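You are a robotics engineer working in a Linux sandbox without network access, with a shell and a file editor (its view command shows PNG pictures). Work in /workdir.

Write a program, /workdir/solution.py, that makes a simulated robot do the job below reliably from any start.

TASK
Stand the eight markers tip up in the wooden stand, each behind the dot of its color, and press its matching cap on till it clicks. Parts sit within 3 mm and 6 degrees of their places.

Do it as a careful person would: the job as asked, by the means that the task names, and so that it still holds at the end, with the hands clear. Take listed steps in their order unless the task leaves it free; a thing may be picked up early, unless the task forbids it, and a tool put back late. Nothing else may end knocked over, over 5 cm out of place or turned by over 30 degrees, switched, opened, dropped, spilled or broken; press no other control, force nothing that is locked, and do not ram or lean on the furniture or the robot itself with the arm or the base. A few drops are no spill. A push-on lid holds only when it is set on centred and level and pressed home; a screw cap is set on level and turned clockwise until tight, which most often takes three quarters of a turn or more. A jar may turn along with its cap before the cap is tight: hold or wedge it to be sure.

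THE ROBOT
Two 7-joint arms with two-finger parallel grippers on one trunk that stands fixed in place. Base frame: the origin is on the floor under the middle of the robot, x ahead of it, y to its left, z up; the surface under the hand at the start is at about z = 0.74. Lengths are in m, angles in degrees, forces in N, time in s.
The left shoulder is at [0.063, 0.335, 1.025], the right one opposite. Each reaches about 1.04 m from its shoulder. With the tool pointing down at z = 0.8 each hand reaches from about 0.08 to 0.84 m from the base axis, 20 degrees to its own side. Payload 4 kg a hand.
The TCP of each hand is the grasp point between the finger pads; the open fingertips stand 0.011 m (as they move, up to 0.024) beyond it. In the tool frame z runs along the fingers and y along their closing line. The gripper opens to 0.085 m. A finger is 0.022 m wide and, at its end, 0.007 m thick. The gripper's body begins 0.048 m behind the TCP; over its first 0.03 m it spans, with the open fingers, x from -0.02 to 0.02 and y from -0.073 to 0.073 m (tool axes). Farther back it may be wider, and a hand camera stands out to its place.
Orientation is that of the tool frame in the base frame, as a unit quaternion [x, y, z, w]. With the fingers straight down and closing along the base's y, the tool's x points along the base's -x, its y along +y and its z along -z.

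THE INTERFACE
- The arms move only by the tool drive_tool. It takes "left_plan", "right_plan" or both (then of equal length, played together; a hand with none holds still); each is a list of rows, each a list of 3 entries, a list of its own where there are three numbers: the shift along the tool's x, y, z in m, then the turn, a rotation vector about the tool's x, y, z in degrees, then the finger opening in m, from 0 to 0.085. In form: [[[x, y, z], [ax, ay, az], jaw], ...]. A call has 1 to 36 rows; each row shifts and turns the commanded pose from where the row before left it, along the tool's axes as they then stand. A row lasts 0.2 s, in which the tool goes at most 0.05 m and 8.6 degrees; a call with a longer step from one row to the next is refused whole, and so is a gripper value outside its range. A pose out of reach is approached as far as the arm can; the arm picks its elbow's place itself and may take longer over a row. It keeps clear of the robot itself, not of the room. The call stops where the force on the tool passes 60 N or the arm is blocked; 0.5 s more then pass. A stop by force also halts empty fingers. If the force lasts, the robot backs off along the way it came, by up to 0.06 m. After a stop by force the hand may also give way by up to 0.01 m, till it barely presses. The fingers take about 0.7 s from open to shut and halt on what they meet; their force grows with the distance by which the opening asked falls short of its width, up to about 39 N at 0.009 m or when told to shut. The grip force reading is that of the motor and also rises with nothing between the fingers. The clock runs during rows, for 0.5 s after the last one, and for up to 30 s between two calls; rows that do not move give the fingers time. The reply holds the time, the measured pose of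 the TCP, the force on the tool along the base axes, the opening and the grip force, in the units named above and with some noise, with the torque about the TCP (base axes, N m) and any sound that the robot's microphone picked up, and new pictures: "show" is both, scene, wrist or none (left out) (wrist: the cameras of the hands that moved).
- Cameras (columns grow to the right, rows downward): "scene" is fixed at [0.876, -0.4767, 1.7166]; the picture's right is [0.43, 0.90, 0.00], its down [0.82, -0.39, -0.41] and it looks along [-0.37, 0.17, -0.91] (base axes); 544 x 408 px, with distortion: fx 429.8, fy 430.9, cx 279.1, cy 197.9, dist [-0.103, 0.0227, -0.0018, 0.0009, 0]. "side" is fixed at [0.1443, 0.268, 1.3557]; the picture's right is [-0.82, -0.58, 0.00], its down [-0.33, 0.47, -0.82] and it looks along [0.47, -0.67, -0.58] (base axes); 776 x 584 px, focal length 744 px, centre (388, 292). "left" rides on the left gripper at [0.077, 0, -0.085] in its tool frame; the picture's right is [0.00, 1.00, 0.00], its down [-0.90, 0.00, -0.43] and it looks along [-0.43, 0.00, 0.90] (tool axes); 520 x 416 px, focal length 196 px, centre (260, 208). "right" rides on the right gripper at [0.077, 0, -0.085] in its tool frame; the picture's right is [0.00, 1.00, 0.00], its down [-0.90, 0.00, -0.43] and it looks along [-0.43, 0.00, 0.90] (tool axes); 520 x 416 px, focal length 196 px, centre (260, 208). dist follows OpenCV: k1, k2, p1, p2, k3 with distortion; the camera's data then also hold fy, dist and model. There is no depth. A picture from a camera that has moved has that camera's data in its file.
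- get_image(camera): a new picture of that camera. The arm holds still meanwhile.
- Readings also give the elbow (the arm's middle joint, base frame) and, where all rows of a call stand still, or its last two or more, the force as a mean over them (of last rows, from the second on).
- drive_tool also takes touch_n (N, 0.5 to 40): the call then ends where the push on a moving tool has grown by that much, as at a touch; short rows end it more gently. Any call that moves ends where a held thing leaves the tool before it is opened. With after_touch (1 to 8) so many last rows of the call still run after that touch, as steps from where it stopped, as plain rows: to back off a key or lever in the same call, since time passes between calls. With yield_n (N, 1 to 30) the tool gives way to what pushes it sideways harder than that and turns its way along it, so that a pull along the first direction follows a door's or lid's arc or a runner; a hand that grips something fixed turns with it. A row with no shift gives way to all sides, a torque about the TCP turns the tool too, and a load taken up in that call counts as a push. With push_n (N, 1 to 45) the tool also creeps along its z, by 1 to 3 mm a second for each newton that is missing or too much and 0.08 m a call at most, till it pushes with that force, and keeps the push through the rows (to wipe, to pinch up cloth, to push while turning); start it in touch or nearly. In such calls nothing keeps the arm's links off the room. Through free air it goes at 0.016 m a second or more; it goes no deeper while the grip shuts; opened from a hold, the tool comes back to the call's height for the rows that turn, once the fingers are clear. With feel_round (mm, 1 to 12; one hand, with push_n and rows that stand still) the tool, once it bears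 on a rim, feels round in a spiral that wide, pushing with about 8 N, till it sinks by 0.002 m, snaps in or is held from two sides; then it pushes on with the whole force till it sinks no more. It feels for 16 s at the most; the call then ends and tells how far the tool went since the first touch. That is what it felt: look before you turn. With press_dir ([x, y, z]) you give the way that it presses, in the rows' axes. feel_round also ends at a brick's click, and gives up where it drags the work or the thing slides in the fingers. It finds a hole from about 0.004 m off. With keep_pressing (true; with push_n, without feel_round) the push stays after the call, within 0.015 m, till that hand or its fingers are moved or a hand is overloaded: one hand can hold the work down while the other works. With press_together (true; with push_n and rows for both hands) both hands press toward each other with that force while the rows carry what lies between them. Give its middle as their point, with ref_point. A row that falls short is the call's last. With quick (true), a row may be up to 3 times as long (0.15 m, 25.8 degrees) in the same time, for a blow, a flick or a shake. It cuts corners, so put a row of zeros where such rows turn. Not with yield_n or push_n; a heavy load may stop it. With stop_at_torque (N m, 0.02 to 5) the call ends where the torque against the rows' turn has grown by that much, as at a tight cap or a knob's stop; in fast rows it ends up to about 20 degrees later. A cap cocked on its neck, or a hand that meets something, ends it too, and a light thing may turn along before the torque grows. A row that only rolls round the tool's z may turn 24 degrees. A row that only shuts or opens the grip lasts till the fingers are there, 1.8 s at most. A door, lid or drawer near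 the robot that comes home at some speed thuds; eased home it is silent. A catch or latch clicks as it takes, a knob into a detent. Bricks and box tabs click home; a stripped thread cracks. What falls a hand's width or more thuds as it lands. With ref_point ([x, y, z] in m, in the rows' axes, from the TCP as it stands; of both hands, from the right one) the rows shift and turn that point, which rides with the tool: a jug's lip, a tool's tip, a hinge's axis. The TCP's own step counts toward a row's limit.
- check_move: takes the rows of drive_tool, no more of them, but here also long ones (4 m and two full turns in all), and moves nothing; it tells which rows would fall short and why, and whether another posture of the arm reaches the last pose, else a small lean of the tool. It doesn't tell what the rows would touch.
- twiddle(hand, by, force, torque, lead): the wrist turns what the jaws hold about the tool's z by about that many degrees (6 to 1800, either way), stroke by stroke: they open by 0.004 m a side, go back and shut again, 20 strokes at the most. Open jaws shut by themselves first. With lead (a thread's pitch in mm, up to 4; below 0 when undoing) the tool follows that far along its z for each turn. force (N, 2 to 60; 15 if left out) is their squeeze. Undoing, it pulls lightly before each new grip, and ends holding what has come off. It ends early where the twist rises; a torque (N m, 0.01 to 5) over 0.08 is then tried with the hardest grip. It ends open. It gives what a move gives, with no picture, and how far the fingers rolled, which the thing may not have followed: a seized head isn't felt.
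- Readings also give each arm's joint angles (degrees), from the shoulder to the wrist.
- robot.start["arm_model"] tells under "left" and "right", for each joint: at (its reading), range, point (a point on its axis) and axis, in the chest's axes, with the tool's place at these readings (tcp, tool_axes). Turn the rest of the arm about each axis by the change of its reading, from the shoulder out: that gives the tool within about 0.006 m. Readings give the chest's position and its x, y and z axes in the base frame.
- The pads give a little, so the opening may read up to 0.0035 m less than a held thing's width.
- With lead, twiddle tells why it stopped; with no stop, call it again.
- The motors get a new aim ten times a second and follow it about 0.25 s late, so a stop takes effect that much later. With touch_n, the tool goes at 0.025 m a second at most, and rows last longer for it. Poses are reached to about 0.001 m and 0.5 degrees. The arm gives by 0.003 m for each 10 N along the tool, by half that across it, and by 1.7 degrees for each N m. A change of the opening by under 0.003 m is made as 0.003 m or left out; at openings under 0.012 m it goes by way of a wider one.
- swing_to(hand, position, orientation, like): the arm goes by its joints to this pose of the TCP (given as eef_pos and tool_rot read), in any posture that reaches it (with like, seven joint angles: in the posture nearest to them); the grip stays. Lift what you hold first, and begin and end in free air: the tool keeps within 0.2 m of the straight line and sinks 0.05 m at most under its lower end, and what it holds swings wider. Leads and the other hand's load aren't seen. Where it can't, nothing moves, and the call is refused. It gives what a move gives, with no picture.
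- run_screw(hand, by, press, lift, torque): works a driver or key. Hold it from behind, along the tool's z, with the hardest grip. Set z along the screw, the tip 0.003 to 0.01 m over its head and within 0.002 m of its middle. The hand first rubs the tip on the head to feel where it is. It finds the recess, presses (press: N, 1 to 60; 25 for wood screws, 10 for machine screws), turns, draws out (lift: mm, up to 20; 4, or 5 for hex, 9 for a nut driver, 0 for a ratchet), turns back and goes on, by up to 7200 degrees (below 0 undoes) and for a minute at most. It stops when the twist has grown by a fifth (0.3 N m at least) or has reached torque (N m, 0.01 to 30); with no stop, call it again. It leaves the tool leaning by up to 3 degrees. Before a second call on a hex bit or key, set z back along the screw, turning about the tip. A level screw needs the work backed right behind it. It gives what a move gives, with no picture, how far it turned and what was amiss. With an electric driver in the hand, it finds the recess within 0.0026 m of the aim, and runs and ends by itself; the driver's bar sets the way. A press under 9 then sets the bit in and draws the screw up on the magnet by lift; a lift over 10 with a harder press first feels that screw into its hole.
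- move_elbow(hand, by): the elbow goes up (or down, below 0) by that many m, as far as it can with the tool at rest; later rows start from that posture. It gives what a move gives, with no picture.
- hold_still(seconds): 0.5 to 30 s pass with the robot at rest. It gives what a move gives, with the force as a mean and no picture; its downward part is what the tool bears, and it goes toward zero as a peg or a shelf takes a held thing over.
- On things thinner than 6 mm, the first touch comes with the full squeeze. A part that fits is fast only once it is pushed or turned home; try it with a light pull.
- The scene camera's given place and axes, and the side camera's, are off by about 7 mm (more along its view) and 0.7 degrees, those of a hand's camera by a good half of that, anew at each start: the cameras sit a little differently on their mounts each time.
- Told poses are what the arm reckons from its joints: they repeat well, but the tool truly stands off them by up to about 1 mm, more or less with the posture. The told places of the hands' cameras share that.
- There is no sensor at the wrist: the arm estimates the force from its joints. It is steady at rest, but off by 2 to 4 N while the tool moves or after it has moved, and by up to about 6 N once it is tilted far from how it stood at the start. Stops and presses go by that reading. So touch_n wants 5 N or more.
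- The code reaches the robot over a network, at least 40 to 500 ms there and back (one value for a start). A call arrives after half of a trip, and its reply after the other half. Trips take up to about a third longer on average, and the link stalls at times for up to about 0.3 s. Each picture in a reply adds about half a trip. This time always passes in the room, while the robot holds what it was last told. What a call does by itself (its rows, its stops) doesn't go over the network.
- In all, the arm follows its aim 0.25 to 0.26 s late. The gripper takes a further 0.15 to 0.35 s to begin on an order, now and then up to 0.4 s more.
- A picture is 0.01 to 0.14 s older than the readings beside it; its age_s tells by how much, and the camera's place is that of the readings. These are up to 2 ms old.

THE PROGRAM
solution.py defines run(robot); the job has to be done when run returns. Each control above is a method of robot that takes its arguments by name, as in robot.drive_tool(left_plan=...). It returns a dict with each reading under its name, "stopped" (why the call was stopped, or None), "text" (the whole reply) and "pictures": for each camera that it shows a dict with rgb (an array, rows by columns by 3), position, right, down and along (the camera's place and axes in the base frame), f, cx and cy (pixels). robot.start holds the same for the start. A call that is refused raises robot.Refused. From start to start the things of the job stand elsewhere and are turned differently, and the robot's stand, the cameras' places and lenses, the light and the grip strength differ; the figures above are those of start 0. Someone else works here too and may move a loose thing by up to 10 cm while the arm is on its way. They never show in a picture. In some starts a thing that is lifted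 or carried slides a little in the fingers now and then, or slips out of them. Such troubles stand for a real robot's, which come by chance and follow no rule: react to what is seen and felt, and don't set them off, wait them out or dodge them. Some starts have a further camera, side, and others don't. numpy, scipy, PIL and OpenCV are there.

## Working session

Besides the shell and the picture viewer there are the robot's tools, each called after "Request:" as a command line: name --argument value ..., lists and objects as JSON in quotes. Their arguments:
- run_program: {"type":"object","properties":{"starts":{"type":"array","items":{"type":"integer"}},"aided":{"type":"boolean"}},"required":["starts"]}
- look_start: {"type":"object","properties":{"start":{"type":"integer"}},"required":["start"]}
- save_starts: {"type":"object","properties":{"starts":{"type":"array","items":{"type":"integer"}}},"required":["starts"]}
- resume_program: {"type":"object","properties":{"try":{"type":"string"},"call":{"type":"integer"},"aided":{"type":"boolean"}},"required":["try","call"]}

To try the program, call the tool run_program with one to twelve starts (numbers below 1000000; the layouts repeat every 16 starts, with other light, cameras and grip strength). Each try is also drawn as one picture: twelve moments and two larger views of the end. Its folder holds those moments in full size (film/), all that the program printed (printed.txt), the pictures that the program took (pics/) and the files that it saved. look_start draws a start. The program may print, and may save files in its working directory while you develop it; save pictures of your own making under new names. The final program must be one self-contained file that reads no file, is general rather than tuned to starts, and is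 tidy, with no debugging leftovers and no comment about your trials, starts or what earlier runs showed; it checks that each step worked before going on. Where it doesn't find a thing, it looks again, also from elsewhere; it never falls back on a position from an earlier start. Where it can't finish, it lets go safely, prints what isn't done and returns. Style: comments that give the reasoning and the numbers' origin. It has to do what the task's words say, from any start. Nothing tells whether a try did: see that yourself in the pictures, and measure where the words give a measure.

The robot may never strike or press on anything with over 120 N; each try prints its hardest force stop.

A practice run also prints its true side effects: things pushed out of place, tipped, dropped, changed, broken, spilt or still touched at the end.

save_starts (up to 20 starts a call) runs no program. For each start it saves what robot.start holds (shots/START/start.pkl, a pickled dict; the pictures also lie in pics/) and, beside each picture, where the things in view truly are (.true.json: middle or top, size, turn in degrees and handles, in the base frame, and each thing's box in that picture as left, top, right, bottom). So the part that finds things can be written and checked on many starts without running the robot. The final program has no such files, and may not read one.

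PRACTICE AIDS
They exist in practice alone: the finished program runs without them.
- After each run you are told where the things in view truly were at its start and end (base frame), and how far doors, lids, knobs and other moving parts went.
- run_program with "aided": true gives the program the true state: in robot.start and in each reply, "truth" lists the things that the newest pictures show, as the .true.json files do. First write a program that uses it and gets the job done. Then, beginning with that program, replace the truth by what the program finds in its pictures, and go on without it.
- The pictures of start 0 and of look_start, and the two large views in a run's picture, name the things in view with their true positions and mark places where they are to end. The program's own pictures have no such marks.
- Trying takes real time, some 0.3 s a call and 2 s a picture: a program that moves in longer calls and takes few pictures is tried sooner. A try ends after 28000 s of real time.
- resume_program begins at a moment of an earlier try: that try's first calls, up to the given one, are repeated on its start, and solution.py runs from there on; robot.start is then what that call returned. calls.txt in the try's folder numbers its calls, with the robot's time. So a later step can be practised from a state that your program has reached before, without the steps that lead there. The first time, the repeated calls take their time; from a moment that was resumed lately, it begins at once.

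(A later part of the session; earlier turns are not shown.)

```bash
cd /workdir && cat src/p1.py
```

```text
"""Stand eight markers tip up in their stand and press the matching caps on.

The right arm does the work and sees through the camera on its gripper. Every step is
"look, act, check", so a thing that was moved or lost is simply looked for again.

A marker lies flat, and the table keeps a level hand from it. So it is taken from above, laid
on a free spot, taken again with the hand leaning 45 degrees one way, and stands upright once
the hand leans 45 degrees the other way. A lying cap is stood on its mouth in the same manner.

Lengths are in m, angles in degrees, forces in N; MM marks numbers given in millimetres.
"""
import collections
import functools
import itertools
from dataclasses import dataclass, replace

import cv2
import numpy as np
from scipy.optimize import linear_sum_assignment
from scipy.spatial.transform import Rotation

MM = 0.001
X, Y, UP = np.eye(3)

# ---------------------------------------------------------------- the parts
# All sizes are measured on the parts, in close pictures and between the jaws.
TABLE_Z = 0.74                          # as given; refined by the stand's measured height
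STAND_HALF = np.array([32, 152]) * MM   # half the width and half the length of the block
STAND_HEIGHT = 32 * MM
HOLE_ROW, DOT_ROW = 8 * MM, -17 * MM    # the two rows, off the block's centre line
SLOTS = (np.arange(8) - 3.5) * 36 * MM  # places along the rows
HOLE_RADIUS, DOT_RADIUS = 8.25 * MM, 7.8 * MM
HOLE_DEPTH = 26 * MM
HALF_LENGTH = {'marker': 61 * MM, 'cap': 19 * MM}
RADIUS = {'marker': 8 * MM, 'cap': 9 * MM}
NECK_RADIUS = 5.5 * MM
CAP_SEAT = 53 * MM                      # from a marker's middle to that of its cap, pressed home
# A marker's bands from its rear to its tip: from, to (off the middle), radius, is it white.
BANDS = [(-61 * MM, -46.7 * MM, 7.8 * MM, False), (-46.7 * MM, -20.4 * MM, 8 * MM, True),
         (-20.4 * MM, 11.2 * MM, 7.8 * MM, False), (11.2 * MM, 34.4 * MM, 8 * MM, True),
         (37 * MM, 48 * MM, NECK_RADIUS, False)]

# The paints as a camera shows them once the brightest white reads WHITE in all channels.
WHITE = 222
PAINTS = {'red': (177, 44, 38), 'orange': (193, 92, 26), 'yellow': (200, 166, 17),
          'green': (45, 127, 58), 'blue': (40, 70, 153), 'purple': (101, 56, 140),
          'brown': (83, 54, 40), 'black': (41, 38, 36)}
WOOD = (205, 178, 134)
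NEAR_WOOD = {'white': (128, 122, 106), 'black': (38, 30, 19)}   # upright sides catch its warm glow


def unit(v):
    return v / np.maximum(np.linalg.norm(v, axis=-1, keepdims=True), 1e-12)


def level(heading):
    """The level direction with this heading."""
    return np.array([np.cos(np.radians(heading)), np.sin(np.radians(heading)), 0.0])


def heading_of(v):
    return np.degrees(np.arctan2(v[1], v[0]))


def plan_axes(direction):
    """As columns: a level direction, and the one to its left."""
    return np.transpose([direction, np.cross(UP, direction)])


def angle_between(a, b):
    return np.degrees(np.arccos(np.clip(a @ b, -1, 1)))


@dataclass
class Thing:
    """A marker or cap: its middle, and its axis toward the end that has to be up.
    The stand: the middle of its top, and the direction from the dots to the holes."""
    kind: str
    colour: str
    pos: np.ndarray
    axis: np.ndarray
    quality: float = 0.0                # share of its outline that the pictures confirmed
    sunk: float = 0.0                   # how much of it is hidden in a hole

    def at(self, along, across=0.0):
        """Points along the axis and (for level things) to the left of it."""
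        return (self.pos + np.multiply.outer(along, self.axis)
                + np.multiply.outer(across, np.cross(UP, self.axis)))

    def carried(self, origin, axes):
        """The same thing in the base frame, if so far it was given in this frame."""
        return replace(self, pos=origin + axes @ self.pos, axis=axes @ self.axis)

    def seen_from(self, origin, axes):
        return replace(self, pos=(self.pos - origin) @ axes, axis=self.axis @ axes)

    @property
    def lying(self):
        return abs(self.axis[2]) < 0.7


# ---------------------------------------------------------------- colours and pictures
class Palette:
    """Tells how much a pixel looks like each paint, under this light and in this camera."""
    LEVELS = 44                         # steps of the look-up table, about the size of the grain
    LOW, HIGH = np.log(25), np.log(330)  # logarithms turn shade into a shift; 25 damps dark grain

    def __init__(self, pictures):
        # Nothing on the table reflects more blue than white paint and paper do, and most of
        # what the camera sees past the fingers is the table itself.
        pixels = np.vstack([cv2.blur(p, (3, 3))[:220].reshape(-1, 3) for p in pictures])
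        low, high = np.percentile(pixels[:, 2], [98.5, 99.7])
        white = np.median(pixels[(pixels[:, 2] >= low) & (pixels[:, 2] <= high)], axis=0)
        self.gain = (WHITE / white).astype(np.float32)
        self.table = np.median(pixels, axis=0) * self.gain
        # name, colour, least and most light on it (as linear factors), most gloss
        looks = [(name, rgb, 0.3 if name == 'brown' else 0.15, 1.7, 0.05) for name, rgb in PAINTS.items()]
        looks += [(name, rgb, 0.5, 1.2, 0) for name, rgb in NEAR_WOOD.items()]
        looks += [('white', (WHITE,) * 3, 0.3, 1.4, 0), ('wood', WOOD, 0.4, 1.7, 0.05),
                  ('table', self.table, 0.3, 1.5, 0)]
        steps = np.linspace(self.LOW, self.HIGH, self.LEVELS)
        grid = np.stack(np.meshgrid(steps, steps, steps, indexing='ij'), -1).reshape(-1, 3)
        gaps = {}
        for name, rgb, least, most, gloss in looks:
            light, sheen = np.meshgrid(np.geomspace(least, most, 16), np.linspace(0, 1, 5) ** 2)
            linear = light.reshape(-1, 1) * ((np.array(rgb) / 255) ** 2.2
                                             + gloss * sheen.reshape(-1, 1))
            shades = np.log(255 * linear ** (1 / 2.2) + 25)
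            gap = ((shades ** 2).sum(1) - 2 * grid @ shades.T).min(1) + (grid ** 2).sum(1)
            gaps[name] = np.minimum(gap, gaps.get(name, gap))
        nearest = np.min(list(gaps.values()), axis=0)
        self.tables = {name: np.exp(-(gap - nearest) / 0.012 - nearest / 0.12).astype(np.float32)
                       for name, gap in gaps.items()}

    def like(self, rgb, name):
        """0 to 1 for each of these raw pixels."""
        place = (np.log(np.maximum(rgb, 0) * self.gain + 25) - self.LOW) / (self.HIGH - self.LOW)
        r, g, b = np.moveaxis(np.rint(np.minimum(place, 1) * (self.LEVELS - 1)).astype(int), -1, 0)
        return self.tables[name][(r * self.LEVELS + g) * self.LEVELS + b]


def finger_length(opening):
    """How far the fingertips stand beyond the TCP: they swing on an arc, from 24 mm when
    nearly shut to 11 mm when wide open."""
    return np.interp(opening, [0.03, 0.04, 0.06, 0.085], [24, 22, 18.5, 11]) * MM


def tool_pose(reply, hand='right'):
    return np.array(reply[hand + '_eef_pos']), Rotation.from_quat(reply[hand + '_tool_rot']).as_matrix()


class View:
    """One picture of the right hand's camera, taken at rest."""

    def __init__(self, reply, mount):
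        picture = reply['pictures']['right']
        self.rgb = np.asarray(picture['rgb'], np.float32)
        self.focal = picture['f']
        self.centre = np.array([picture['cx'], picture['cy']]) - 0.5    # pixel centres are whole
        told = np.stack([picture['right'], picture['down'], picture['along']], axis=1)
        self.told = np.array(picture['position']), Rotation.from_matrix(told).as_matrix()
        self.tool = tool_pose(reply)
        self.opening = reply['right_gripper_width']
        self.load = []                  # what the hand holds
        self.remount(mount)

    def remount(self, mount):
        """mount: the shift and turn (rad) by which the camera sits off its told place."""
        self.origin = self.told[0] + self.told[1] @ mount[:3]
        self.axes = self.told[1] @ Rotation.from_rotvec(mount[3:]).as_matrix()

    def project(self, points):
        local = (points - self.origin) @ self.axes
        return self.centre + self.focal * local[..., :2] / np.maximum(local[..., 2:], 1e-4)

    def sample(self, pixels, image=None, how=cv2.INTER_LINEAR):
        pixels = np.clip(pixels, -9, 9999).astype(np.float32)
        return cv2.remap(self.rgb if image is None else image, pixels, None, how)

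    def clear(self, covers=(), margin=3):
        """The mask of the pixels that the hand, its load and these markers and caps leave free."""
        tips = [[11 * MM, side * self.opening / 2, finger_length(self.opening)] for side in (-1, 1)]
        (left, top), (right, _) = self.project(self.tool[0] + np.array(tips) @ self.tool[1].T)
        rows, columns = np.indices(self.rgb.shape[:2])
        outward = np.maximum(left - columns, columns - right)
        # A fingertip is 18 px wide; from there its links slope away to the picture's corners.
        # The palm fills the picture from 100 rows below the tips.
        hand = (outward > -margin) & (rows > top - margin + 0.6 * np.maximum(outward - 18, 0))
        mask = np.uint8(~hand & (rows < top + 100))
        for thing in [*covers, *self.load]:
            balls = thing.at(np.linspace(thing.sunk - HALF_LENGTH[thing.kind], HALF_LENGTH[thing.kind], 13))
            for ball, pixel in zip(balls, self.project(balls)):
                depth = (ball - self.origin) @ self.axes[:, 2]
                if depth > 0.02:
                    size = 1.3 * RADIUS[thing.kind] * self.focal * np.linalg.norm(ball - self.origin)
                    cv2.circle(mask, np.rint(pixel).astype(int).tolist(), int(size / depth ** 2) + 1, 0, -1)
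        mask[:2] = mask[:, :2] = mask[:, -2:] = 0
        return mask

    def shows(self, points, mask):
        return self.sample(self.project(points).reshape(1, -1, 2), mask, cv2.INTER_NEAREST)[0] > 0


# ---------------------------------------------------------------- fitting outlines to edges
def stand_outline(stand):
    """Pieces of outline: points, tangents, directions away from the paint, the paint."""
    left = np.cross(UP, stand.axis)
    ring = np.array([level(a) for a in range(0, 360, 24)])
    pieces = [(middle + radius * ring, np.cross(UP, ring), -ring, 'wood')
              for row, radius in ((HOLE_ROW, HOLE_RADIUS), (DOT_ROW, DOT_RADIUS))
              for middle in stand.at(row, SLOTS)]
    for side in (-1, 1):
        pieces.append((stand.at(side * STAND_HALF[0], np.linspace(-0.95, 0.95, 24) * STAND_HALF[1]),
                       left, side * stand.axis, 'wood'))
        pieces.append((stand.at(np.linspace(-0.8, 0.8, 8) * STAND_HALF[0], side * STAND_HALF[1]),
                       stand.axis, side * left, 'wood'))
    return pieces


def round_outline(thing, eye):
    """The same for a marker or cap, as seen from eye."""
    axis, half, radius = thing.axis, HALF_LENGTH[thing.kind], RADIUS[thing.kind]
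    height = (eye - thing.pos) @ axis
    offset = eye - thing.at(height)
    front = unit(offset + 1e-9)
    grazing = np.arccos(min(1.0, radius / max(np.linalg.norm(offset), 1e-6)))

    def radial(angles):
        return np.outer(np.cos(angles), front) + np.outer(np.sin(angles), np.cross(axis, front))

    def sides(start, end, r, paint):
        places = np.arange(start + 3 * MM, end - 2 * MM, 4 * MM)
        return [(thing.at(places) + r * out, axis, out, paint)
                for out in radial([-grazing, grazing]) if grazing > 0.8]

    def border(place, r, way, spread):
        out = radial(np.linspace(-spread, spread, 7) * grazing)
        return thing.at(place) + r * out, np.cross(axis, out), way * axis, thing.colour

    def rim(way, rounding):
        # An end that faces the eye shows its far arc against the background, else its near one.
        start, end = (grazing, 2 * np.pi - grazing) if way * height > half else (-grazing, grazing)
        out = radial(np.linspace(start, end, 2 + int(3.3 * (end - start)))[1:-1])
        points = thing.at(way * (half - rounding)) + (radius - 0.7 * MM) * out
        return points, np.cross(axis, out), out + way * axis, thing.colour

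    if thing.kind == 'cap':
        return sides(-half, half, radius - 0.4 * MM, thing.colour) + [rim(-1, 0.4 * MM), rim(1, 0.4 * MM)]
    pieces = [] if thing.sunk else [rim(-1, 1.3 * MM)]
    for start, end, r, white in BANDS:
        pieces += sides(max(start, thing.sunk - half), end, r, 'white' if white else thing.colour)
        if white and start > thing.sunk - half:
            pieces.append(border(start, r, 1, 0.6))
    pieces.append(border(BANDS[2][0], radius, -1, 0.6))
    # Seen from behind, the shoulder hides the foot of the neck.
    shoulder, neck = BANDS[3][1], BANDS[4][0]
    pieces.append(border(neck, NECK_RADIUS, -1, 0.35) if height > neck + 0.1 else border(shoulder, radius, -1, 0.35))
    return pieces


def outline(thing, eye):
    pieces = stand_outline(thing) if thing.kind == 'stand' else round_outline(thing, eye)
    return (*(np.vstack([np.broadcast_to(p[k], p[0].shape) for p in pieces]) for k in range(3)),
            np.array([p[3] for p in pieces for _ in p[0]]))


def find_edges(thing, view, mask, palette, reach):
    """Seeks each visible point of the outline within reach (px) along its normal. Returns the
    points, their normals, how far off the edges lie, and how well these suit the paint."""
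    points, tangents, outward, paints = outline(thing, view.origin)
    keep = view.shows(points, mask)
    if not keep.any():
        return np.zeros((0, 3)), np.zeros((0, 2)), np.zeros(0), np.zeros(0)
    points, tangents, outward, paints = points[keep], tangents[keep], outward[keep], paints[keep]
    pixels = view.project(points)
    normals = unit(view.project(points + 1e-4 * tangents) - pixels)[:, ::-1] * [1, -1]
    normals *= np.sign(((view.project(points + 1e-4 * outward) - pixels) * normals).sum(1))[:, None]
    # Profiles in half pixels. An edge is a peak of the colour's slope; of several, that one
    # counts which has the paint 2 px inside it and something else 2 px outside.
    steps = np.arange(-2 * reach - 4, 2 * reach + 5) / 2
    profile = view.sample(pixels[:, None] + steps[:, None] * normals[:, None], how=cv2.INTER_CUBIC)
    like = np.zeros(profile.shape[:2])
    for paint in set(paints):
        like[paints == paint] = palette.like(profile[paints == paint], paint)
    slope = np.linalg.norm(profile[:, 3:] + profile[:, 2:-1] - profile[:, 1:-2] - profile[:, :-3], axis=-1)
    slope = (slope[:, 1:] + slope[:, :-1]) / 2
    before, here, after = slope[:, 1:-3], slope[:, 2:-2], slope[:, 3:-1]
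    # Shade alone tells the stand's top from its sides, and a dark part from shadows and racks.
    light = np.abs(profile).sum(-1) + 30
    expected = 1.0 * np.isin(paints, ['black', 'brown']) - (paints == 'wood')
    rise = np.log(light[:, 8:] / light[:, :-8]) * expected[:, None]
    suits = like[:, :-8] * np.maximum(1 - like[:, 8:], rise > 0.2)
    peak = (here >= before) & (here > after) & (here > 12)
    best = np.arange(len(points)), (peak * np.sqrt(here) * (0.1 + suits)).argmax(1)
    bend = np.minimum(before[best] - 2 * here[best] + after[best], -1e-6)
    off = steps[4:-4][best[1]] + np.clip(0.25 * (before[best] - after[best]) / bend, -0.25, 0.25)
    return points, normals, off, peak[best] * (0.1 + 0.9 * suits[best])


def shifts(*vectors):
    """Freedoms for a fit. Each is as long as the error that is to be expected along it."""
    return [np.r_[v, 0, 0, 0] for v in vectors]


def turns(*vectors):
    return [np.r_[0, 0, 0, np.radians(v)] for v in vectors]


def fit(thing, views, palette, freedoms, covers=(), reach=8, scrap=1 / 3, mount=None):
    """Moves the thing along its freedoms till its outline lies on the pictures' edges. Less than
    a scrap of the outline proves little, however well it fits, and lowers the quality.
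    If mount is given, it is refined too, in place."""
    own = np.array(freedoms)
    # A hand's camera is said to sit some 4 mm and 0.4 degrees off its told place.
    slack = np.zeros((0, 6)) if mount is None else np.diag([4 * MM] * 3 + [np.radians(0.4)] * 3)
    moved = np.zeros(len(own) + len(slack))
    masks = [view.clear(covers, 3 if mount is None else 14) for view in views]
    for span in [reach, reach, (reach + 2) // 2, (reach + 2) // 2, min(reach, 3), 2, 2]:
        rows, offs, weights = [], [], []
        for view, mask in zip(views, masks):
            points, normals, off, suits = find_edges(thing, view, mask, palette, span)
            speeds = [f[:3] + np.cross(f[3:], points - thing.pos) for f in own]
            speeds += [-view.axes @ f[:3] - np.cross(view.axes @ f[3:], points - view.origin) for f in slack]
            pixels = view.project(points)
            rows.append(np.transpose([((view.project(points + 1e-3 * s) - pixels) * normals).sum(1) * 1e3
                                      for s in speeds]))
            offs.append(off)
            weights.append(suits)
        rows, offs, weights = np.vstack(rows), np.concatenate(offs), np.concatenate(weights)
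        if len(offs) < 8:
            return replace(thing, quality=0.0)
        step = np.zeros(len(moved))
        for scale in np.geomspace(span, max(0.4, span / 6), 6):   # ever stricter with outliers
            weighted = rows.T * weights / (1 + ((offs - rows @ step) / scale) ** 2)
            step = np.linalg.solve(weighted @ rows + np.eye(len(step)), weighted @ offs - moved)
        moved += step
        twist = step[:len(own)] @ own
        thing = replace(thing, pos=thing.pos + twist[:3], axis=Rotation.from_rotvec(twist[3:]).apply(thing.axis))
        if mount is not None:
            mount += step[len(own):] @ slack
            for view in views:
                view.remount(mount)
    wanted = max(len(offs), scrap * len(outline(thing, views[0].origin)[0]))
    return replace(thing, quality=float(weights @ (abs(offs - rows @ step) < 1.0) / wanted))


# ---------------------------------------------------------------- searching the table
class Chart:
    """The views, laid out on a level plane as seen from above. Each cell is taken from the
    view that looks at it most steeply."""
    CELL = 2 * MM

    def __init__(self, views, palette, height, corners, covers=(), margin=3):
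        self.palette, self.height, self.low = palette, height, np.array(corners[0][:2])
        xs, ys = (np.arange(corners[0][k], corners[1][k], self.CELL) for k in range(2))
        self.points = np.stack(np.meshgrid(xs, ys, [height]), axis=-1)[:, :, 0]
        self.rgb = np.zeros(self.points.shape, np.float32)
        steepest = np.zeros(self.points.shape[:2])
        for view in views:
            pixels = view.project(self.points)
            steep = unit(view.origin - self.points)[..., 2]
            steep *= view.sample(pixels, view.clear(covers, margin), cv2.INTER_NEAREST)
            better = steep > steepest
            self.rgb[better], steepest[better] = view.sample(pixels)[better], steep[better]
        self.seen = steepest > 0

    def like(self, name, blur=3 * MM):
        """The map of a paint; where nothing was seen, it is undecided."""
        like = np.where(self.seen, self.palette.like(self.rgb, name), np.float32(0.25))
        return cv2.GaussianBlur(like, (0, 0), blur / self.CELL)

    def best_places(self, probes, headings, count):
        """probes: (map, along, across) of a pattern. Returns up to count separate places with
        their direction, where the maps under the probes are highest together."""
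        logs = {id(p[0]): np.log(np.maximum(p[0], 0) + 0.1) for p in probes}  # 0.1 forgives a miss
        border = int(max(np.hypot(p[1], p[2]) for p in probes) / self.CELL) + 2
        logs = {key: np.pad(log, border, constant_values=-1.5) for key, log in logs.items()}
        rows, columns = self.seen.shape
        top, turn = np.full((rows, columns), -np.inf), np.zeros((rows, columns))
        for heading in headings:
            total = np.zeros((rows, columns), np.float32)
            for layer, along, across in probes:
                dx, dy, _ = (along * level(heading) + across * level(heading + 90)) / self.CELL
                column, row = border + round(dx), border + round(dy)
                total += logs[id(layer)][row:row + rows, column:column + columns]
            turn[total > top] = heading
            top = np.maximum(top, total)
        places = []
        for _ in range(count):
            cell = np.unravel_index(top.argmax(), top.shape)
            places.append((self.points[cell], level(turn[cell])))
            top[np.linalg.norm(self.points - self.points[cell], axis=-1) < 20 * MM] = -np.inf
        return places

    def stands(self):
        wood = self.like('wood', 2 * MM)
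        other = 1 - wood
        probes = [(other, row, slot) for row in (HOLE_ROW, DOT_ROW) for slot in SLOTS]
        probes += [(wood, row, slot) for row in (HOLE_ROW, DOT_ROW) for slot in SLOTS[1:] - 18 * MM]
        probes += [(wood, 24 * MM, slot) for slot in SLOTS]
        probes += [(wood, row, end) for row in (-22 * MM, 22 * MM) for end in (-0.144, 0.144)]
        return [Thing('stand', 'wood', pos, axis) for pos, axis in self.best_places(probes, range(0, 360, 2), 2)]

    def markers(self, colour):
        paint, white = self.like(colour, 2 * MM), self.like('white', 2 * MM)
        probes = [(paint, s * MM, 0) for s in (-54, -13, -4, 5, 43)]
        probes += [(white, s * MM, 0) for s in (-40, -27, 19, 29)]
        other = 1 - white
        probes += [(other, s * MM, side * 14 * MM) for s in (-33, 24) for side in (-1, 1)]
        # The white bands look alike from both ends, about a point 6 mm behind the middle.
        return [Thing('marker', colour, pos + (way - 1) * 6 * MM * axis, way * axis)
                for pos, axis in self.best_places(probes, range(0, 360, 4), 2) for way in (1, -1)]

    def cap_spots(self, colour):
        """Blots of this colour and of a cap's size, with bare table around them."""
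        paint, table = self.like(colour, 4 * MM), self.like('table')
        probes = [(paint, 0, 0)] * 6 + [(table, *level(a)[:2] * 27 * MM) for a in range(0, 360, 45)]
        return [pos for pos, _ in self.best_places(probes, [0], 3)]

    def sheets(self):
        """The lower edges (two points each) of the big white sheets that lean on easels."""
        logs = np.log(cv2.blur(self.rgb, (3, 3)) * self.palette.gain + 25)
        tint, table = logs - logs.mean(-1, keepdims=True), np.log(self.palette.table + 25)
        paper = np.linalg.norm(tint, axis=-1) < np.linalg.norm(tint - table + table.mean(), axis=-1)
        paper = np.uint8(self.wider(paper & self.seen & (self.like('white') > 0.4), 8 * MM))
        edges = []
        for contour in cv2.findContours(paper, cv2.RETR_EXTERNAL, cv2.CHAIN_APPROX_SIMPLE)[0]:
            if cv2.contourArea(contour) * self.CELL ** 2 < 0.01:    # less than 10 by 10 cm
                continue
            corners = cv2.approxPolyDP(cv2.convexHull(contour), 3, True)[:, 0] * self.CELL + self.low
            # The hull runs anticlockwise, so its edge toward the robot is the one running to -y.
            start, end = max(zip(corners, np.roll(corners, -1, axis=0)), key=lambda e: e[0][1] - e[1][1])
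            edges.append((np.r_[start, self.height], np.r_[end, self.height]))
        return edges

    def wider(self, mask, width):
        """The mask without what is narrower than this."""
        return cv2.morphologyEx(np.uint8(mask), cv2.MORPH_OPEN, np.ones((round(width / self.CELL),) * 2, np.uint8)) > 0

    def distances(self, mask):
        """From each cell to the nearest cell of the mask."""
        return cv2.distanceTransform(np.uint8(~mask), cv2.DIST_L2, 5) * self.CELL

    def read(self, layer, points):
        cells = np.rint((points[..., :2] - self.low) / self.CELL).astype(int)
        cells = np.clip(cells, 0, np.array(layer.shape[::-1]) - 1)
        return layer[cells[..., 1], cells[..., 0]]
```

```bash
cd /workdir && cat src/p2.py
```

```text
# ---------------------------------------------------------------- the hand and what it may hit
SHOULDER = np.array([0.063, -0.335, 1.025])
UPPER_ARM, FOREARM, HAND = 0.42, 0.314, 0.31    # from the arm's model: to the elbow, wrist and TCP
WRIST_REACH = 0.285, 0.715              # from the shoulder, short of the elbow's two ends
OPEN = 32 * MM                          # to take a part: 7 mm to spare on either side
AJAR = 26 * MM                          # to let go of it between its neighbours
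ROOMY, TIGHT = 7 * MM, 1.5 * MM         # the clearance that is sought, and the least accepted


@dataclass
class Pose:
    """A pose of the TCP. With all angles 0 the fingers point down and the camera is on the
    robot's side. lean swings the fingertips toward the heading yaw, tilt to its left. yaw is
    never wrapped, so that the last joint is turned the way that it can go."""
    pos: np.ndarray
    yaw: float
    lean: float = 0.0
    tilt: float = 0.0

    @property
    def angles(self):
        return np.array([self.yaw, self.lean, self.tilt], float)

    @property
    def axes(self):
        return Rotation.from_euler('ZXY', [self.yaw, self.tilt, 180 - self.lean], degrees=True).as_matrix()

    def moved(self, shift):
        return replace(self, pos=self.pos + shift)

    def at_height(self, z):
        return self.moved((z - self.pos[2]) * UP)

    def placing(self, local, target):
        """The same bearing, with this point of the tool frame on the target."""
        return replace(self, pos=target - self.axes @ local)

    def toward(self, goal, step, turn=7.0):
        """The poses from here (left out) to the goal, at most step and turn apart."""
        change = goal.angles - self.angles
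        count = int(max(np.linalg.norm(goal.pos - self.pos) / step, np.linalg.norm(change) / turn)) + 1
        return [Pose(self.pos + share * (goal.pos - self.pos), *(self.angles + share * change))
                for share in np.arange(1, count + 1) / count]

    @property
    def wrist(self):
        return self.pos - HAND * self.axes[:, 2] - SHOULDER

    def reachable(self):
        # The last joint reads about -155 + yaw - 0.8 * (the arm's heading), and ends at +-175.
        return (WRIST_REACH[0] < np.linalg.norm(self.wrist) < WRIST_REACH[1]
                and abs(self.yaw - 155 - 0.8 * heading_of(self.wrist)) < 160)

    def within_reach(self):
        """The pose, drawn toward the middle of the arm's range as far as need be."""
        way = np.array([0.5, SHOULDER[1], self.pos[2]]) - self.pos
        poses = (self.moved(share * way) for share in np.linspace(0, 1, 41))
        return next((pose for pose in poses if pose.reachable()), self)

    def bend(self):
        """The least angle between forearm and hand, wherever the elbow is. Near 0 the wrist may
        flip over, and the last joint then ends at other headings."""
        span = np.linalg.norm(self.wrist)
        slant = np.arccos((FOREARM ** 2 + span ** 2 - UPPER_ARM ** 2) / (2 * FOREARM * span))
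        return angle_between(self.wrist / span, self.axes[:, 2]) - np.degrees(slant)


def through(stops, step, turn=7.0):
    return [pose for start, end in zip(stops, stops[1:]) for pose in start.toward(end, step, turn)]


def block(low, high, step):
    lines = [np.linspace(a, b, 2 + int(abs(b - a) / step)) for a, b in zip(low, high)]
    return np.stack(np.meshgrid(*lines), axis=-1).reshape(-1, 3)


def drum(radius, start, end, step):
    ring = np.array([radius * level(a) for a in np.arange(0, 360, np.degrees(step / radius))])
    return np.vstack([ring + z * UP for z in np.linspace(start, end, 2 + int(abs(end - start) / step))])


@functools.lru_cache
def hand_points(opening):
    """Points on the two pads and on the rest of the hand, in the tool frame. The sizes (mm) are
    the given ones and, farther back, read from pictures of the hand."""
    inner, tip = opening / 2 / MM, finger_length(opening) / MM
    pad = np.vstack([block((-11, inner, tip - back), (11, inner + 7 + back / 6, tip - back), 6)
                     for back in np.linspace(0, 38, 7)])
    depths = np.linspace(tip - 42, -100, 11)
    widths = np.interp(depths, [-100, -70, tip - 46, tip - 38], [45, 62 + inner / 4, inner + 30, inner + 13])
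    links = np.vstack([block((-18, inner, z), (18, y, z), 12) for z, y in zip(depths, widths)])
    rest = np.vstack([links, links * [1, -1, 1], drum(38, -50, -260, 14), drum(55, -260, -360, 25),
                      block((-55, -20, -120), (-30, 20, -85), 12),     # the plug
                      block((65, -13, -115), (95, 13, -85), 10),       # the camera
                      block((30, -45, -168), (75, 45, -120), 16)])     # its mount
    return np.vstack([pad, pad * [1, -1, 1]]) * MM, rest * MM


class Room:
    """Everything that stands on the table, as rounded boxes and as patches (chart, distances to
    the patch, its height). All of it is solid down to the table, so a hand that comes straight
    down is nowhere tighter than at its goal."""

    def __init__(self, table, things, sheets, patches):
        self.table, self.patches = table, patches
        boxes = []
        for thing in things:
            across = np.cross(UP, thing.axis) if thing.lying else np.cross(thing.axis, Y)
            axes = np.array([thing.axis, unit(across), np.cross(thing.axis, unit(across))])
            if thing.kind == 'stand':
                boxes.append((thing.pos - STAND_HEIGHT / 2 * UP, axes, np.r_[STAND_HALF, STAND_HEIGHT / 2], 0))
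            else:
                boxes.append((thing.pos, axes, (HALF_LENGTH[thing.kind] - 6 * MM) * X, RADIUS[thing.kind]))
        for start, end in sheets:
            # A sheet is 0.3 m long and leans back by some 30 degrees; it's taken as steeper.
            along = unit(end - start)
            back = np.cross(UP, along)
            rise = np.sin(np.radians(25)) * back + np.cos(np.radians(25)) * UP
            behind = np.cross(rise, along)
            boxes.append(((start + end) / 2 + 0.15 * rise + 0.05 * behind, np.array([along, rise, behind]),
                          [np.linalg.norm(end - start) / 2, 0.15, 0.05], 0))
        self.boxes = boxes

    def distance(self, points):
        least = 1.0
        for chart, distances, height in self.patches:
            above = np.maximum(points[:, 2] - self.table - height, 0)
            least = min(least, np.hypot(chart.read(distances, points), above).min())
        for centre, axes, half, rounding in self.boxes:
            beyond = np.abs((points - centre) @ axes.T) - half
            least = min(least, (np.linalg.norm(np.maximum(beyond, 0), axis=1)
                                + np.minimum(beyond.max(1), 0)).min() - rounding)
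        return least

    def clearance(self, pose, opening, held=None):
        """How near the hand and its load come to anything. The pads are known well and have to
        work close to the table; the rest of the hand is given 3 mm more."""
        pads, rest = (pose.pos + points @ pose.axes.T for points in hand_points(round(opening, 3)))
        if pads[:, 2].min() < self.table + 0.5 * MM:
            return -1.0
        least = min(self.distance(pads), self.distance(rest) - 3 * MM, rest[:, 2].min() - self.table - 3 * MM)
        if held:
            spine = held.carried(pose.pos, pose.axes).at(np.linspace(-1, 1, 12) * HALF_LENGTH[held.kind])
            least = min(least, self.distance(spine) - RADIUS[held.kind])
        return least


def lowest(pose, opening, held=None):
    """The height of the lowest point of the hand and its load."""
    points = list(hand_points(round(opening, 3)))
    if held:
        points.append(held.at(np.array([-1, 1]) * HALF_LENGTH[held.kind]) - RADIUS[held.kind] * pose.axes[2])
    return pose.pos[2] + (np.vstack(points) @ pose.axes[2]).min()


def lean_for(held, elevation):
    """The lean that makes a held thing point so many degrees above the hand's heading."""
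    return (elevation - np.degrees(np.arctan2(-held.axis[2], -held.axis[0])) + 180) % 360 - 180


def corner_point(lean, depth):
    """Where the axis of a lying thing crosses the pads (22 mm wide, ending 24 mm beyond the TCP)
    when their lowest corner is depth below it: the middle of that line."""
    x = 6.4 * MM * lean / 45
    drop = (11 * MM - abs(x)) * abs(np.sin(np.radians(lean)))
    return np.array([x, 0, 24 * MM - (depth - drop) / np.cos(np.radians(lean))])


def same_headings(heading):
    return [yaw for yaw in heading % 360 + np.array([-360, 0, 360]) if -70 < yaw < 370]


@dataclass
class Grip:
    """A way to take a thing, in its own terms, so that it can follow a corrected sighting."""
    yaw: float                          # for a lying thing: about its heading, or the opposite
    lean: float
    pad: np.ndarray                     # the point of the tool frame ...
    along: float                        # ... that comes to this place on the thing's axis
    cost: float

    def pose(self, thing):
        yaw = self.yaw
        if thing.lying:
            yaw += (heading_of(thing.axis) - yaw + 90) % 180 - 90
        return Pose(thing.pos, yaw, self.lean).placing(self.pad, thing.at(self.along))


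def grips_for(thing, may_turn):
    """All ways to take the thing. Those that let it be turned upright (if may_turn) cost least,
    then those with little lean. A unit of cost is worth about 10 degrees of lean."""
    depth = RADIUS[thing.kind] - 1.5 * MM       # the pads stay 1.5 mm off the table
    # A marker is held at its centre of mass. A cap is held near its closed end, so that its
    # mouth stands clear of the pads.
    along = -3 * MM if thing.kind == 'marker' else 6 * MM
    yaws = range(-30, 346, 15)
    if thing.lying:
        heading = heading_of(thing.axis)
        grips = [Grip(yaw, -45, corner_point(-45, depth), along, -6) for yaw in same_headings(heading) if may_turn]
        slides = (0, -8 * MM, 8 * MM) if thing.kind == 'marker' else (-along,)
        return grips + [Grip(yaw, lean, corner_point(lean, depth), along + slide, abs(lean) / 10 + abs(slide) * 50)
                        for yaw in same_headings(heading) + same_headings(heading + 180)
                        for lean in (0, 10, -10, 20, -20, 30, -30, 40, -40) for slide in slides]
    if thing.kind == 'marker':
        return [Grip(yaw, 45, corner_point(-45, depth), along, 0) for yaw in yaws]
    # From above the pads cover the upper half of a cap.
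    upper = 10 * MM * np.sign(thing.axis[2])
    grips = [Grip(yaw, lean, 14 * MM * UP, upper, abs(lean) / 10)
             for yaw in yaws for lean in (0, 10, -10, 20, -20, 30, -30)]
    if thing.axis[2] < 0:                       # mouth up: to be laid down first
        grips += [Grip(yaw, -45, corner_point(45, depth), -3 * MM, -6) for yaw in yaws]
    return grips


# ---------------------------------------------------------------- the arm
class Setback(Exception):
    """A step didn't go as planned. Looking again may mend it."""


class Arm:
    """The right arm. Each call starts from the measured pose, so errors don't add up."""
    GUARD = 8                           # a touch: above the 2 to 4 N of error in the force reading

    def __init__(self, robot):
        self.robot, self.reply = robot, robot.start
        self.jaw, self.yaw = 0.085, 0.0
        self.clicked = False

    @property
    def pose(self):
        pos, axes = tool_pose(self.reply)
        yaw, tilt, pitch = Rotation.from_matrix(axes).as_euler('ZXY', degrees=True)
        return Pose(pos, self.yaw + (yaw - self.yaw + 180) % 360 - 180, (360 - pitch) % 360 - 180, tilt)

    @property
    def width(self):
        return self.reply['right_gripper_width']

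    @property
    def holding(self):
        return self.jaw == 0 and 11 * MM < self.width < 22 * MM

    @property
    def push(self):
        return self.reply['right_contact_force'][2]

    @property
    def flipped(self):
        return self.reply['right_joint angles'][5] < 0

    def rows(self, path):
        return [[(a.axes.T @ (b.pos - a.pos)).tolist(),
                 Rotation.from_matrix(a.axes.T @ b.axes).as_rotvec(degrees=True).tolist(), self.jaw]
                for a, b in zip([self.pose] + path, path)]

    def drive(self, rows, **options):
        self.reply = self.robot.drive_tool(right_plan=rows, **options)
        heard = self.reply['text'].partition('heard')[2].partition('\n')[0]
        self.clicked |= 'snap' in heard or 'click' in heard

    def follow(self, path, **options):
        """Goes along the poses, one a row. Returns whether it got through without a stop."""
        rows = self.rows(path)
        for first in range(0, len(rows), 36):
            self.drive(rows[first:first + 36], **options)
            self.yaw = path[min(first + 35, len(path) - 1)].yaw
            if self.reply['stopped']:
                # Of the yaws along the way, that one was reached which matches the reading.
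                self.yaw = min(path[first:first + 36], key=lambda p: np.linalg.norm(p.axes - self.pose.axes)).yaw
                return False
        return True

    def is_at(self, goal, slack=4 * MM):
        pose = self.pose
        return np.linalg.norm(pose.pos - goal.pos) < slack and abs(pose.angles - goal.angles).max() < 500 * slack

    def can_follow(self, path):
        sparse = path[::-(len(path) // 30 + 1)][::-1]
        return 'fall short' not in self.robot.check_move(right_plan=self.rows(sparse))['text']

    def settle_at(self, goal):
        """Makes up for the millimetre by which a move misses its goal."""
        for _ in range(3):
            if self.is_at(goal, 0.6 * MM):
                break
            self.follow(self.pose.toward(goal, 10 * MM, 3))

    def shift(self, by, step=10 * MM):
        return self.follow(self.pose.toward(self.pose.moved(by), step))

    def lower_to(self, goal, gently=6 * MM):
        """Goes down to the goal, feeling for a touch; the last bit in small steps, since a stop
        takes a quarter of a second. Returns how far above the goal it ended."""
        near = goal.moved(gently * UP)
        path = self.pose.toward(near, 5 * MM) if self.pose.pos[2] > near.pos[2] else []
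        self.follow(path + (path[-1] if path else self.pose).toward(goal, 1.5 * MM), touch_n=self.GUARD)
        return self.pose.pos[2] - goal.pos[2]

    def press(self, most):
        """Pushes down till a click is heard, the force is reached or the fingers slide, and then
        takes the push off. The arm gives about 0.6 mm for each newton, so a step adds 5 N."""
        top, sent, sunk = self.pose.pos[2], 0, 0
        while not self.clicked and self.push < most and sunk < 8 * MM and sent < most * 0.9 * MM:
            self.shift(-3 * MM * UP, 1.6 * MM)
            sent, sunk = sent + 3 * MM, top - self.pose.pos[2]
        self.shift((sent - sunk) * UP)

    def set_jaw(self, opening):
        self.jaw = opening
        self.drive([[[0, 0, 0], [0, 0, 0], opening]])

    def snapshot(self):
        self.drive([[[0, 0, 0], [0, 0, 0], self.jaw]], show='wrist')
        return self.reply

    def swing(self, goal, joints):
        self.reply = self.robot.swing_to(hand='right', position=goal.pos.tolist(), like=joints,
                                         orientation=Rotation.from_matrix(goal.axes).as_quat().tolist())
        self.yaw = goal.yaw

    def park_left(self):
        """The left hand starts over the work. It waits out of the way, beside its shoulder."""
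        pos, axes = tool_pose(self.reply, 'left')
        way = axes.T @ (np.array([0.33, 0.33, max(pos[2], 1.1)]) - pos)
        count = int(np.linalg.norm(way) / 0.04) + 1
        self.reply = self.robot.drive_tool(left_plan=[[(way / count).tolist(), [0, 0, 0], 0.085]] * count)
```

```bash
cd /workdir && cat src/p3.py
```

```text
# ---------------------------------------------------------------- what is where
AREA = (0.15, -0.95), (0.98, 0.20)      # the part of the table that the right arm can look at
GOOD = 0.55                             # a true fit confirms 0.7 to 0.95 of its outline, a false one under 0.5
GLIMPSE = 0.08                          # the share of its outline that shows the stand to be still there
ON_TABLE = shifts(10 * MM * X, 10 * MM * Y)


def best_of(things):
    best = max(things, key=lambda thing: thing.quality, default=None)
    return best if best and best.quality > GOOD else None


class Scene:
    """What the robot knows of the table. Parts go by the key (kind, colour)."""

    def __init__(self, palette):
        self.palette = palette
        self.table = TABLE_Z
        self.stand = None
        self.slots = {}                 # colour: its place along the stand, as the dots tell
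        self.loose = {}                 # key: the part as it was last seen
        self.placed = set()             # keys of the parts that are in their places
        self.sheets = []
        self.chart = self.to_anything = None
        self.racks, self.strangers = [], []     # as patches for the room

    def seat(self, kind, colour, stand=None):
        """The part as it will be in its place."""
        rise = HALF_LENGTH['marker'] - HOLE_DEPTH + (CAP_SEAT if kind == 'cap' else 0)
        pos = (stand or self.stand).at(HOLE_ROW, self.slots[colour]) + rise * UP
        return Thing(kind, colour, pos, UP, sunk=HOLE_DEPTH * (kind == 'marker'))

    def standing(self, but=None):
        return [self.seat(*key) for key in self.placed if key[1] != but]

    def room(self, but=None, more=()):
        """The obstacles, without the part that the hand is meant to touch."""
        things = [self.seat(*key) for key in self.placed if key != but]
        things += [thing for key, thing in self.loose.items() if key != but]
        # The map can't tell a rack from the parts on it; those are taken from its level top.
        raised = but in self.loose and self.loose[but].lying and self.loose[but].pos[2] > self.table + 14 * MM
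        things += list(more) + [self.stand] * bool(self.stand)
        return Room(self.table, things, self.sheets, self.strangers + ([] if raised else self.racks))

    # -- the stand
    def fit_stand(self, stand, views, **options):
        freedoms = ON_TABLE + turns(3 * UP) + shifts((1 if self.slots else 8) * MM * UP)
        if self.slots:
            stand = replace(stand, pos=np.r_[stand.pos[:2], self.table + STAND_HEIGHT])
        covers = [self.seat(*key, stand) for key in self.placed]
        stand = fit(stand, views, self.palette, freedoms, covers, **options)
        # The rows look alike when shifted by a place, but then the dots show other colours.
        votes = 0.0
        for colour, slot in self.slots.items():
            likeness = self.dot_likeness(stand, slot, views, covers)
            votes += likeness.pop(colour) - max(likeness.values())
        return stand if votes > -0.5 else replace(stand, quality=0.0)

    def dot_likeness(self, stand, slot, views, covers=()):
        points = stand.at(DOT_ROW, slot) + 3 * MM * np.array([0 * X, X, Y, -X, -Y])
        pixels = np.vstack([view.sample(view.project(points)[None])[0][view.shows(points, view.clear(covers))]
                            for view in views])
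        return {colour: self.palette.like(pixels, colour).mean() if len(pixels) else 0.0 for colour in PAINTS}

    def find_stand(self, views):
        """Looks where the stand was, and then everywhere. Returns it, or None."""
        stand = self.stand and best_of([self.fit_stand(self.stand, views, scrap=GLIMPSE)])
        if not stand:
            chart = Chart(views, self.palette, self.table + STAND_HEIGHT, AREA, margin=3 if self.slots else 14)
            stand = best_of([self.fit_stand(guess, views) for guess in chart.stands()])
        return stand

    def read_dots(self, views):
        likeness = [list(self.dot_likeness(self.stand, slot, views).values()) for slot in SLOTS]
        places, colours = linear_sum_assignment(likeness, maximize=True)
        self.slots = {list(PAINTS)[c]: SLOTS[p] for p, c in zip(places, colours)}

    # -- markers and caps
    def fit_loose(self, thing, views):
        covers = self.standing()
        if not thing.lying:
            # A single picture can't tell a standing thing's height from its distance.
            freedoms = ON_TABLE + shifts(10 * MM * UP) * (thing.kind == 'marker')
        elif thing.kind == 'cap':
            freedoms = ON_TABLE + turns(30 * UP)
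        else:
            freedoms = ON_TABLE + shifts(10 * MM * UP) + turns(10 * UP, 2 * np.cross(UP, thing.axis))
        thing = fit(thing, views, self.palette, freedoms, covers)
        rest = self.table + RADIUS[thing.kind]
        if thing.kind == 'marker' and thing.lying and thing.pos[2] < rest + 4 * MM:
            # It lies on the bare table, whose height is known better than a picture can tell.
            flat = replace(thing, pos=np.r_[thing.pos[:2], rest], axis=level(heading_of(thing.axis)))
            return best_of([fit(flat, views, self.palette, ON_TABLE + turns(5 * UP), covers, reach=4)]) or thing
        return thing

    def cap_guesses(self, colour, pos, floor):
        lying = np.r_[pos[:2], floor + RADIUS['cap']]
        guesses = [Thing('cap', colour, lying, level(heading)) for heading in range(0, 180, 45)]
        if floor == self.table and not self.on_stand(pos):      # from above, a dot looks like a cap
            guesses.append(Thing('cap', colour, np.r_[pos[:2], floor + HALF_LENGTH['cap']], UP))
        return guesses

    def on_stand(self, points, margin=0.0):
        return (np.abs((points - self.stand.pos) @ plan_axes(self.stand.axis)) < STAND_HALF + margin).all(-1)

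    def guesses(self, key, chart):
        """Batches of poses to try for a part: the usual ones, then those it may have fallen into."""
        kind, colour = key
        if kind == 'cap':
            spots = chart.cap_spots(colour)
            yield [guess for pos in spots for guess in self.cap_guesses(colour, pos, self.table)]
            yield [guess for pos in spots for height in (8 * MM, 20 * MM, STAND_HEIGHT)
                   for guess in self.cap_guesses(colour, pos, self.table + height)]
        else:
            yield chart.markers(colour)
            yield [replace(self.seat(kind, other), colour=colour) for other in self.slots
                   if (kind, other) not in self.placed]

    def find(self, key, views, chart=None):
        """Looks where the part was, and then everywhere. Returns it, or None."""
        last = self.loose.get(key)
        if last:
            again = [last] + (self.cap_guesses(key[1], last.pos, self.table) if key[0] == 'cap' else [])
            fits = [self.fit_loose(guess, views) for guess in again]
            found = fits[0] if fits[0].quality > 0.7 else best_of(fits)
            if found and (key[0] == 'cap' or found.quality > min(0.65, last.quality - 0.1)):
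                return found
        chart = chart or Chart(views, self.palette, self.table + 18 * MM, AREA, self.standing())
        for batch in self.guesses(key, chart):
            found = best_of([self.fit_loose(guess, views) for guess in batch])
            if found:
                return found
        return None

    def end_brightness(self, cap, view):
        """The middle of the end that faces the camera, over the cap's side next to it.
        The bore is far darker than a closed end."""
        way = np.sign((view.origin - cap.pos) @ cap.axis)
        front = unit(np.cross(cap.axis, np.cross(view.origin - cap.pos, cap.axis)) + 1e-9)
        side = np.cross(cap.axis, front)
        face = cap.at(way * HALF_LENGTH['cap']) + 1.5 * MM * np.array([0 * X, front, -front, side, -side])
        wall = cap.at(way * np.linspace(0, 14, 5) * MM) + 8 * MM * front
        face, wall = (view.sample(view.project(points)[None]).max(-1).mean() for points in (face, wall))
        return face / wall

    def is_seated(self, key, views):
        """Whether the pictures show the part upright in its place, within 3 mm. A cap may sit
        higher: whether it is home is told by its click."""
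        seat = self.seat(*key)
        freedoms = shifts(0.7 * MM * X, 0.7 * MM * Y, 8 * MM * UP) + turns(1.5 * X, 1.5 * Y)
        seen = fit(seat, views, self.palette, freedoms, self.standing(but=key[1]))
        slack = [3 * MM, 3 * MM, 10 * MM if seat.kind == 'cap' else 3 * MM]
        return seen.quality > 0.42 and np.linalg.norm((seen.pos - seat.pos) / slack) < 1

    def find_sheets(self, views, margin=3):
        behind = (self.stand.pos[0], AREA[0][1]), AREA[1]
        self.sheets = Chart(views, self.palette, self.table, behind, self.standing(), margin).sheets() or self.sheets

    def read_table(self, views, wanted):
        """Takes stock: the easels, the clutter, the bare table and the wanted parts."""
        chart = Chart(views, self.palette, self.table + 18 * MM, AREA, self.standing())
        for key in wanted:
            found = self.find(key, views, chart)
            if found:                   # if not, it may only be hidden
                self.loose[key] = found
        self.find_sheets(views)
        taken = chart.like('table', 2 * MM) < 0.4
        self.chart, self.to_anything = chart, chart.distances(taken)
        unknown = taken & chart.seen & ~self.on_stand(chart.points, 12 * MM)
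        for start, end in self.sheets:
            along, back = np.moveaxis((chart.points - start) @ plan_axes(unit(end - start)), -1, 0)
            unknown &= (back < -15 * MM) | (along < -0.08) | (along > np.linalg.norm(end - start) + 0.08)
        # What is wider than any part is taken for a rack with markers in it, 26 mm high.
        self.racks = [(chart, chart.distances(chart.wider(unknown, 30 * MM)), 26 * MM)]
        if not self.strangers and len(self.loose) == 2 * len(PAINTS):
            # What stands apart from all the parts isn't ours, and may be as tall as a bottle.
            # The patch that reaches the chart's near border is the floor.
            labels = cv2.connectedComponents(np.uint8(chart.wider(unknown, 12 * MM)))[1]
            apart = ~np.isin(labels, np.r_[0, labels[:, 0]])
            for thing in self.loose.values():
                apart &= np.linalg.norm(chart.points - thing.pos, axis=-1) > 0.085
            self.strangers = [(chart, chart.distances(apart), 0.15)]
```

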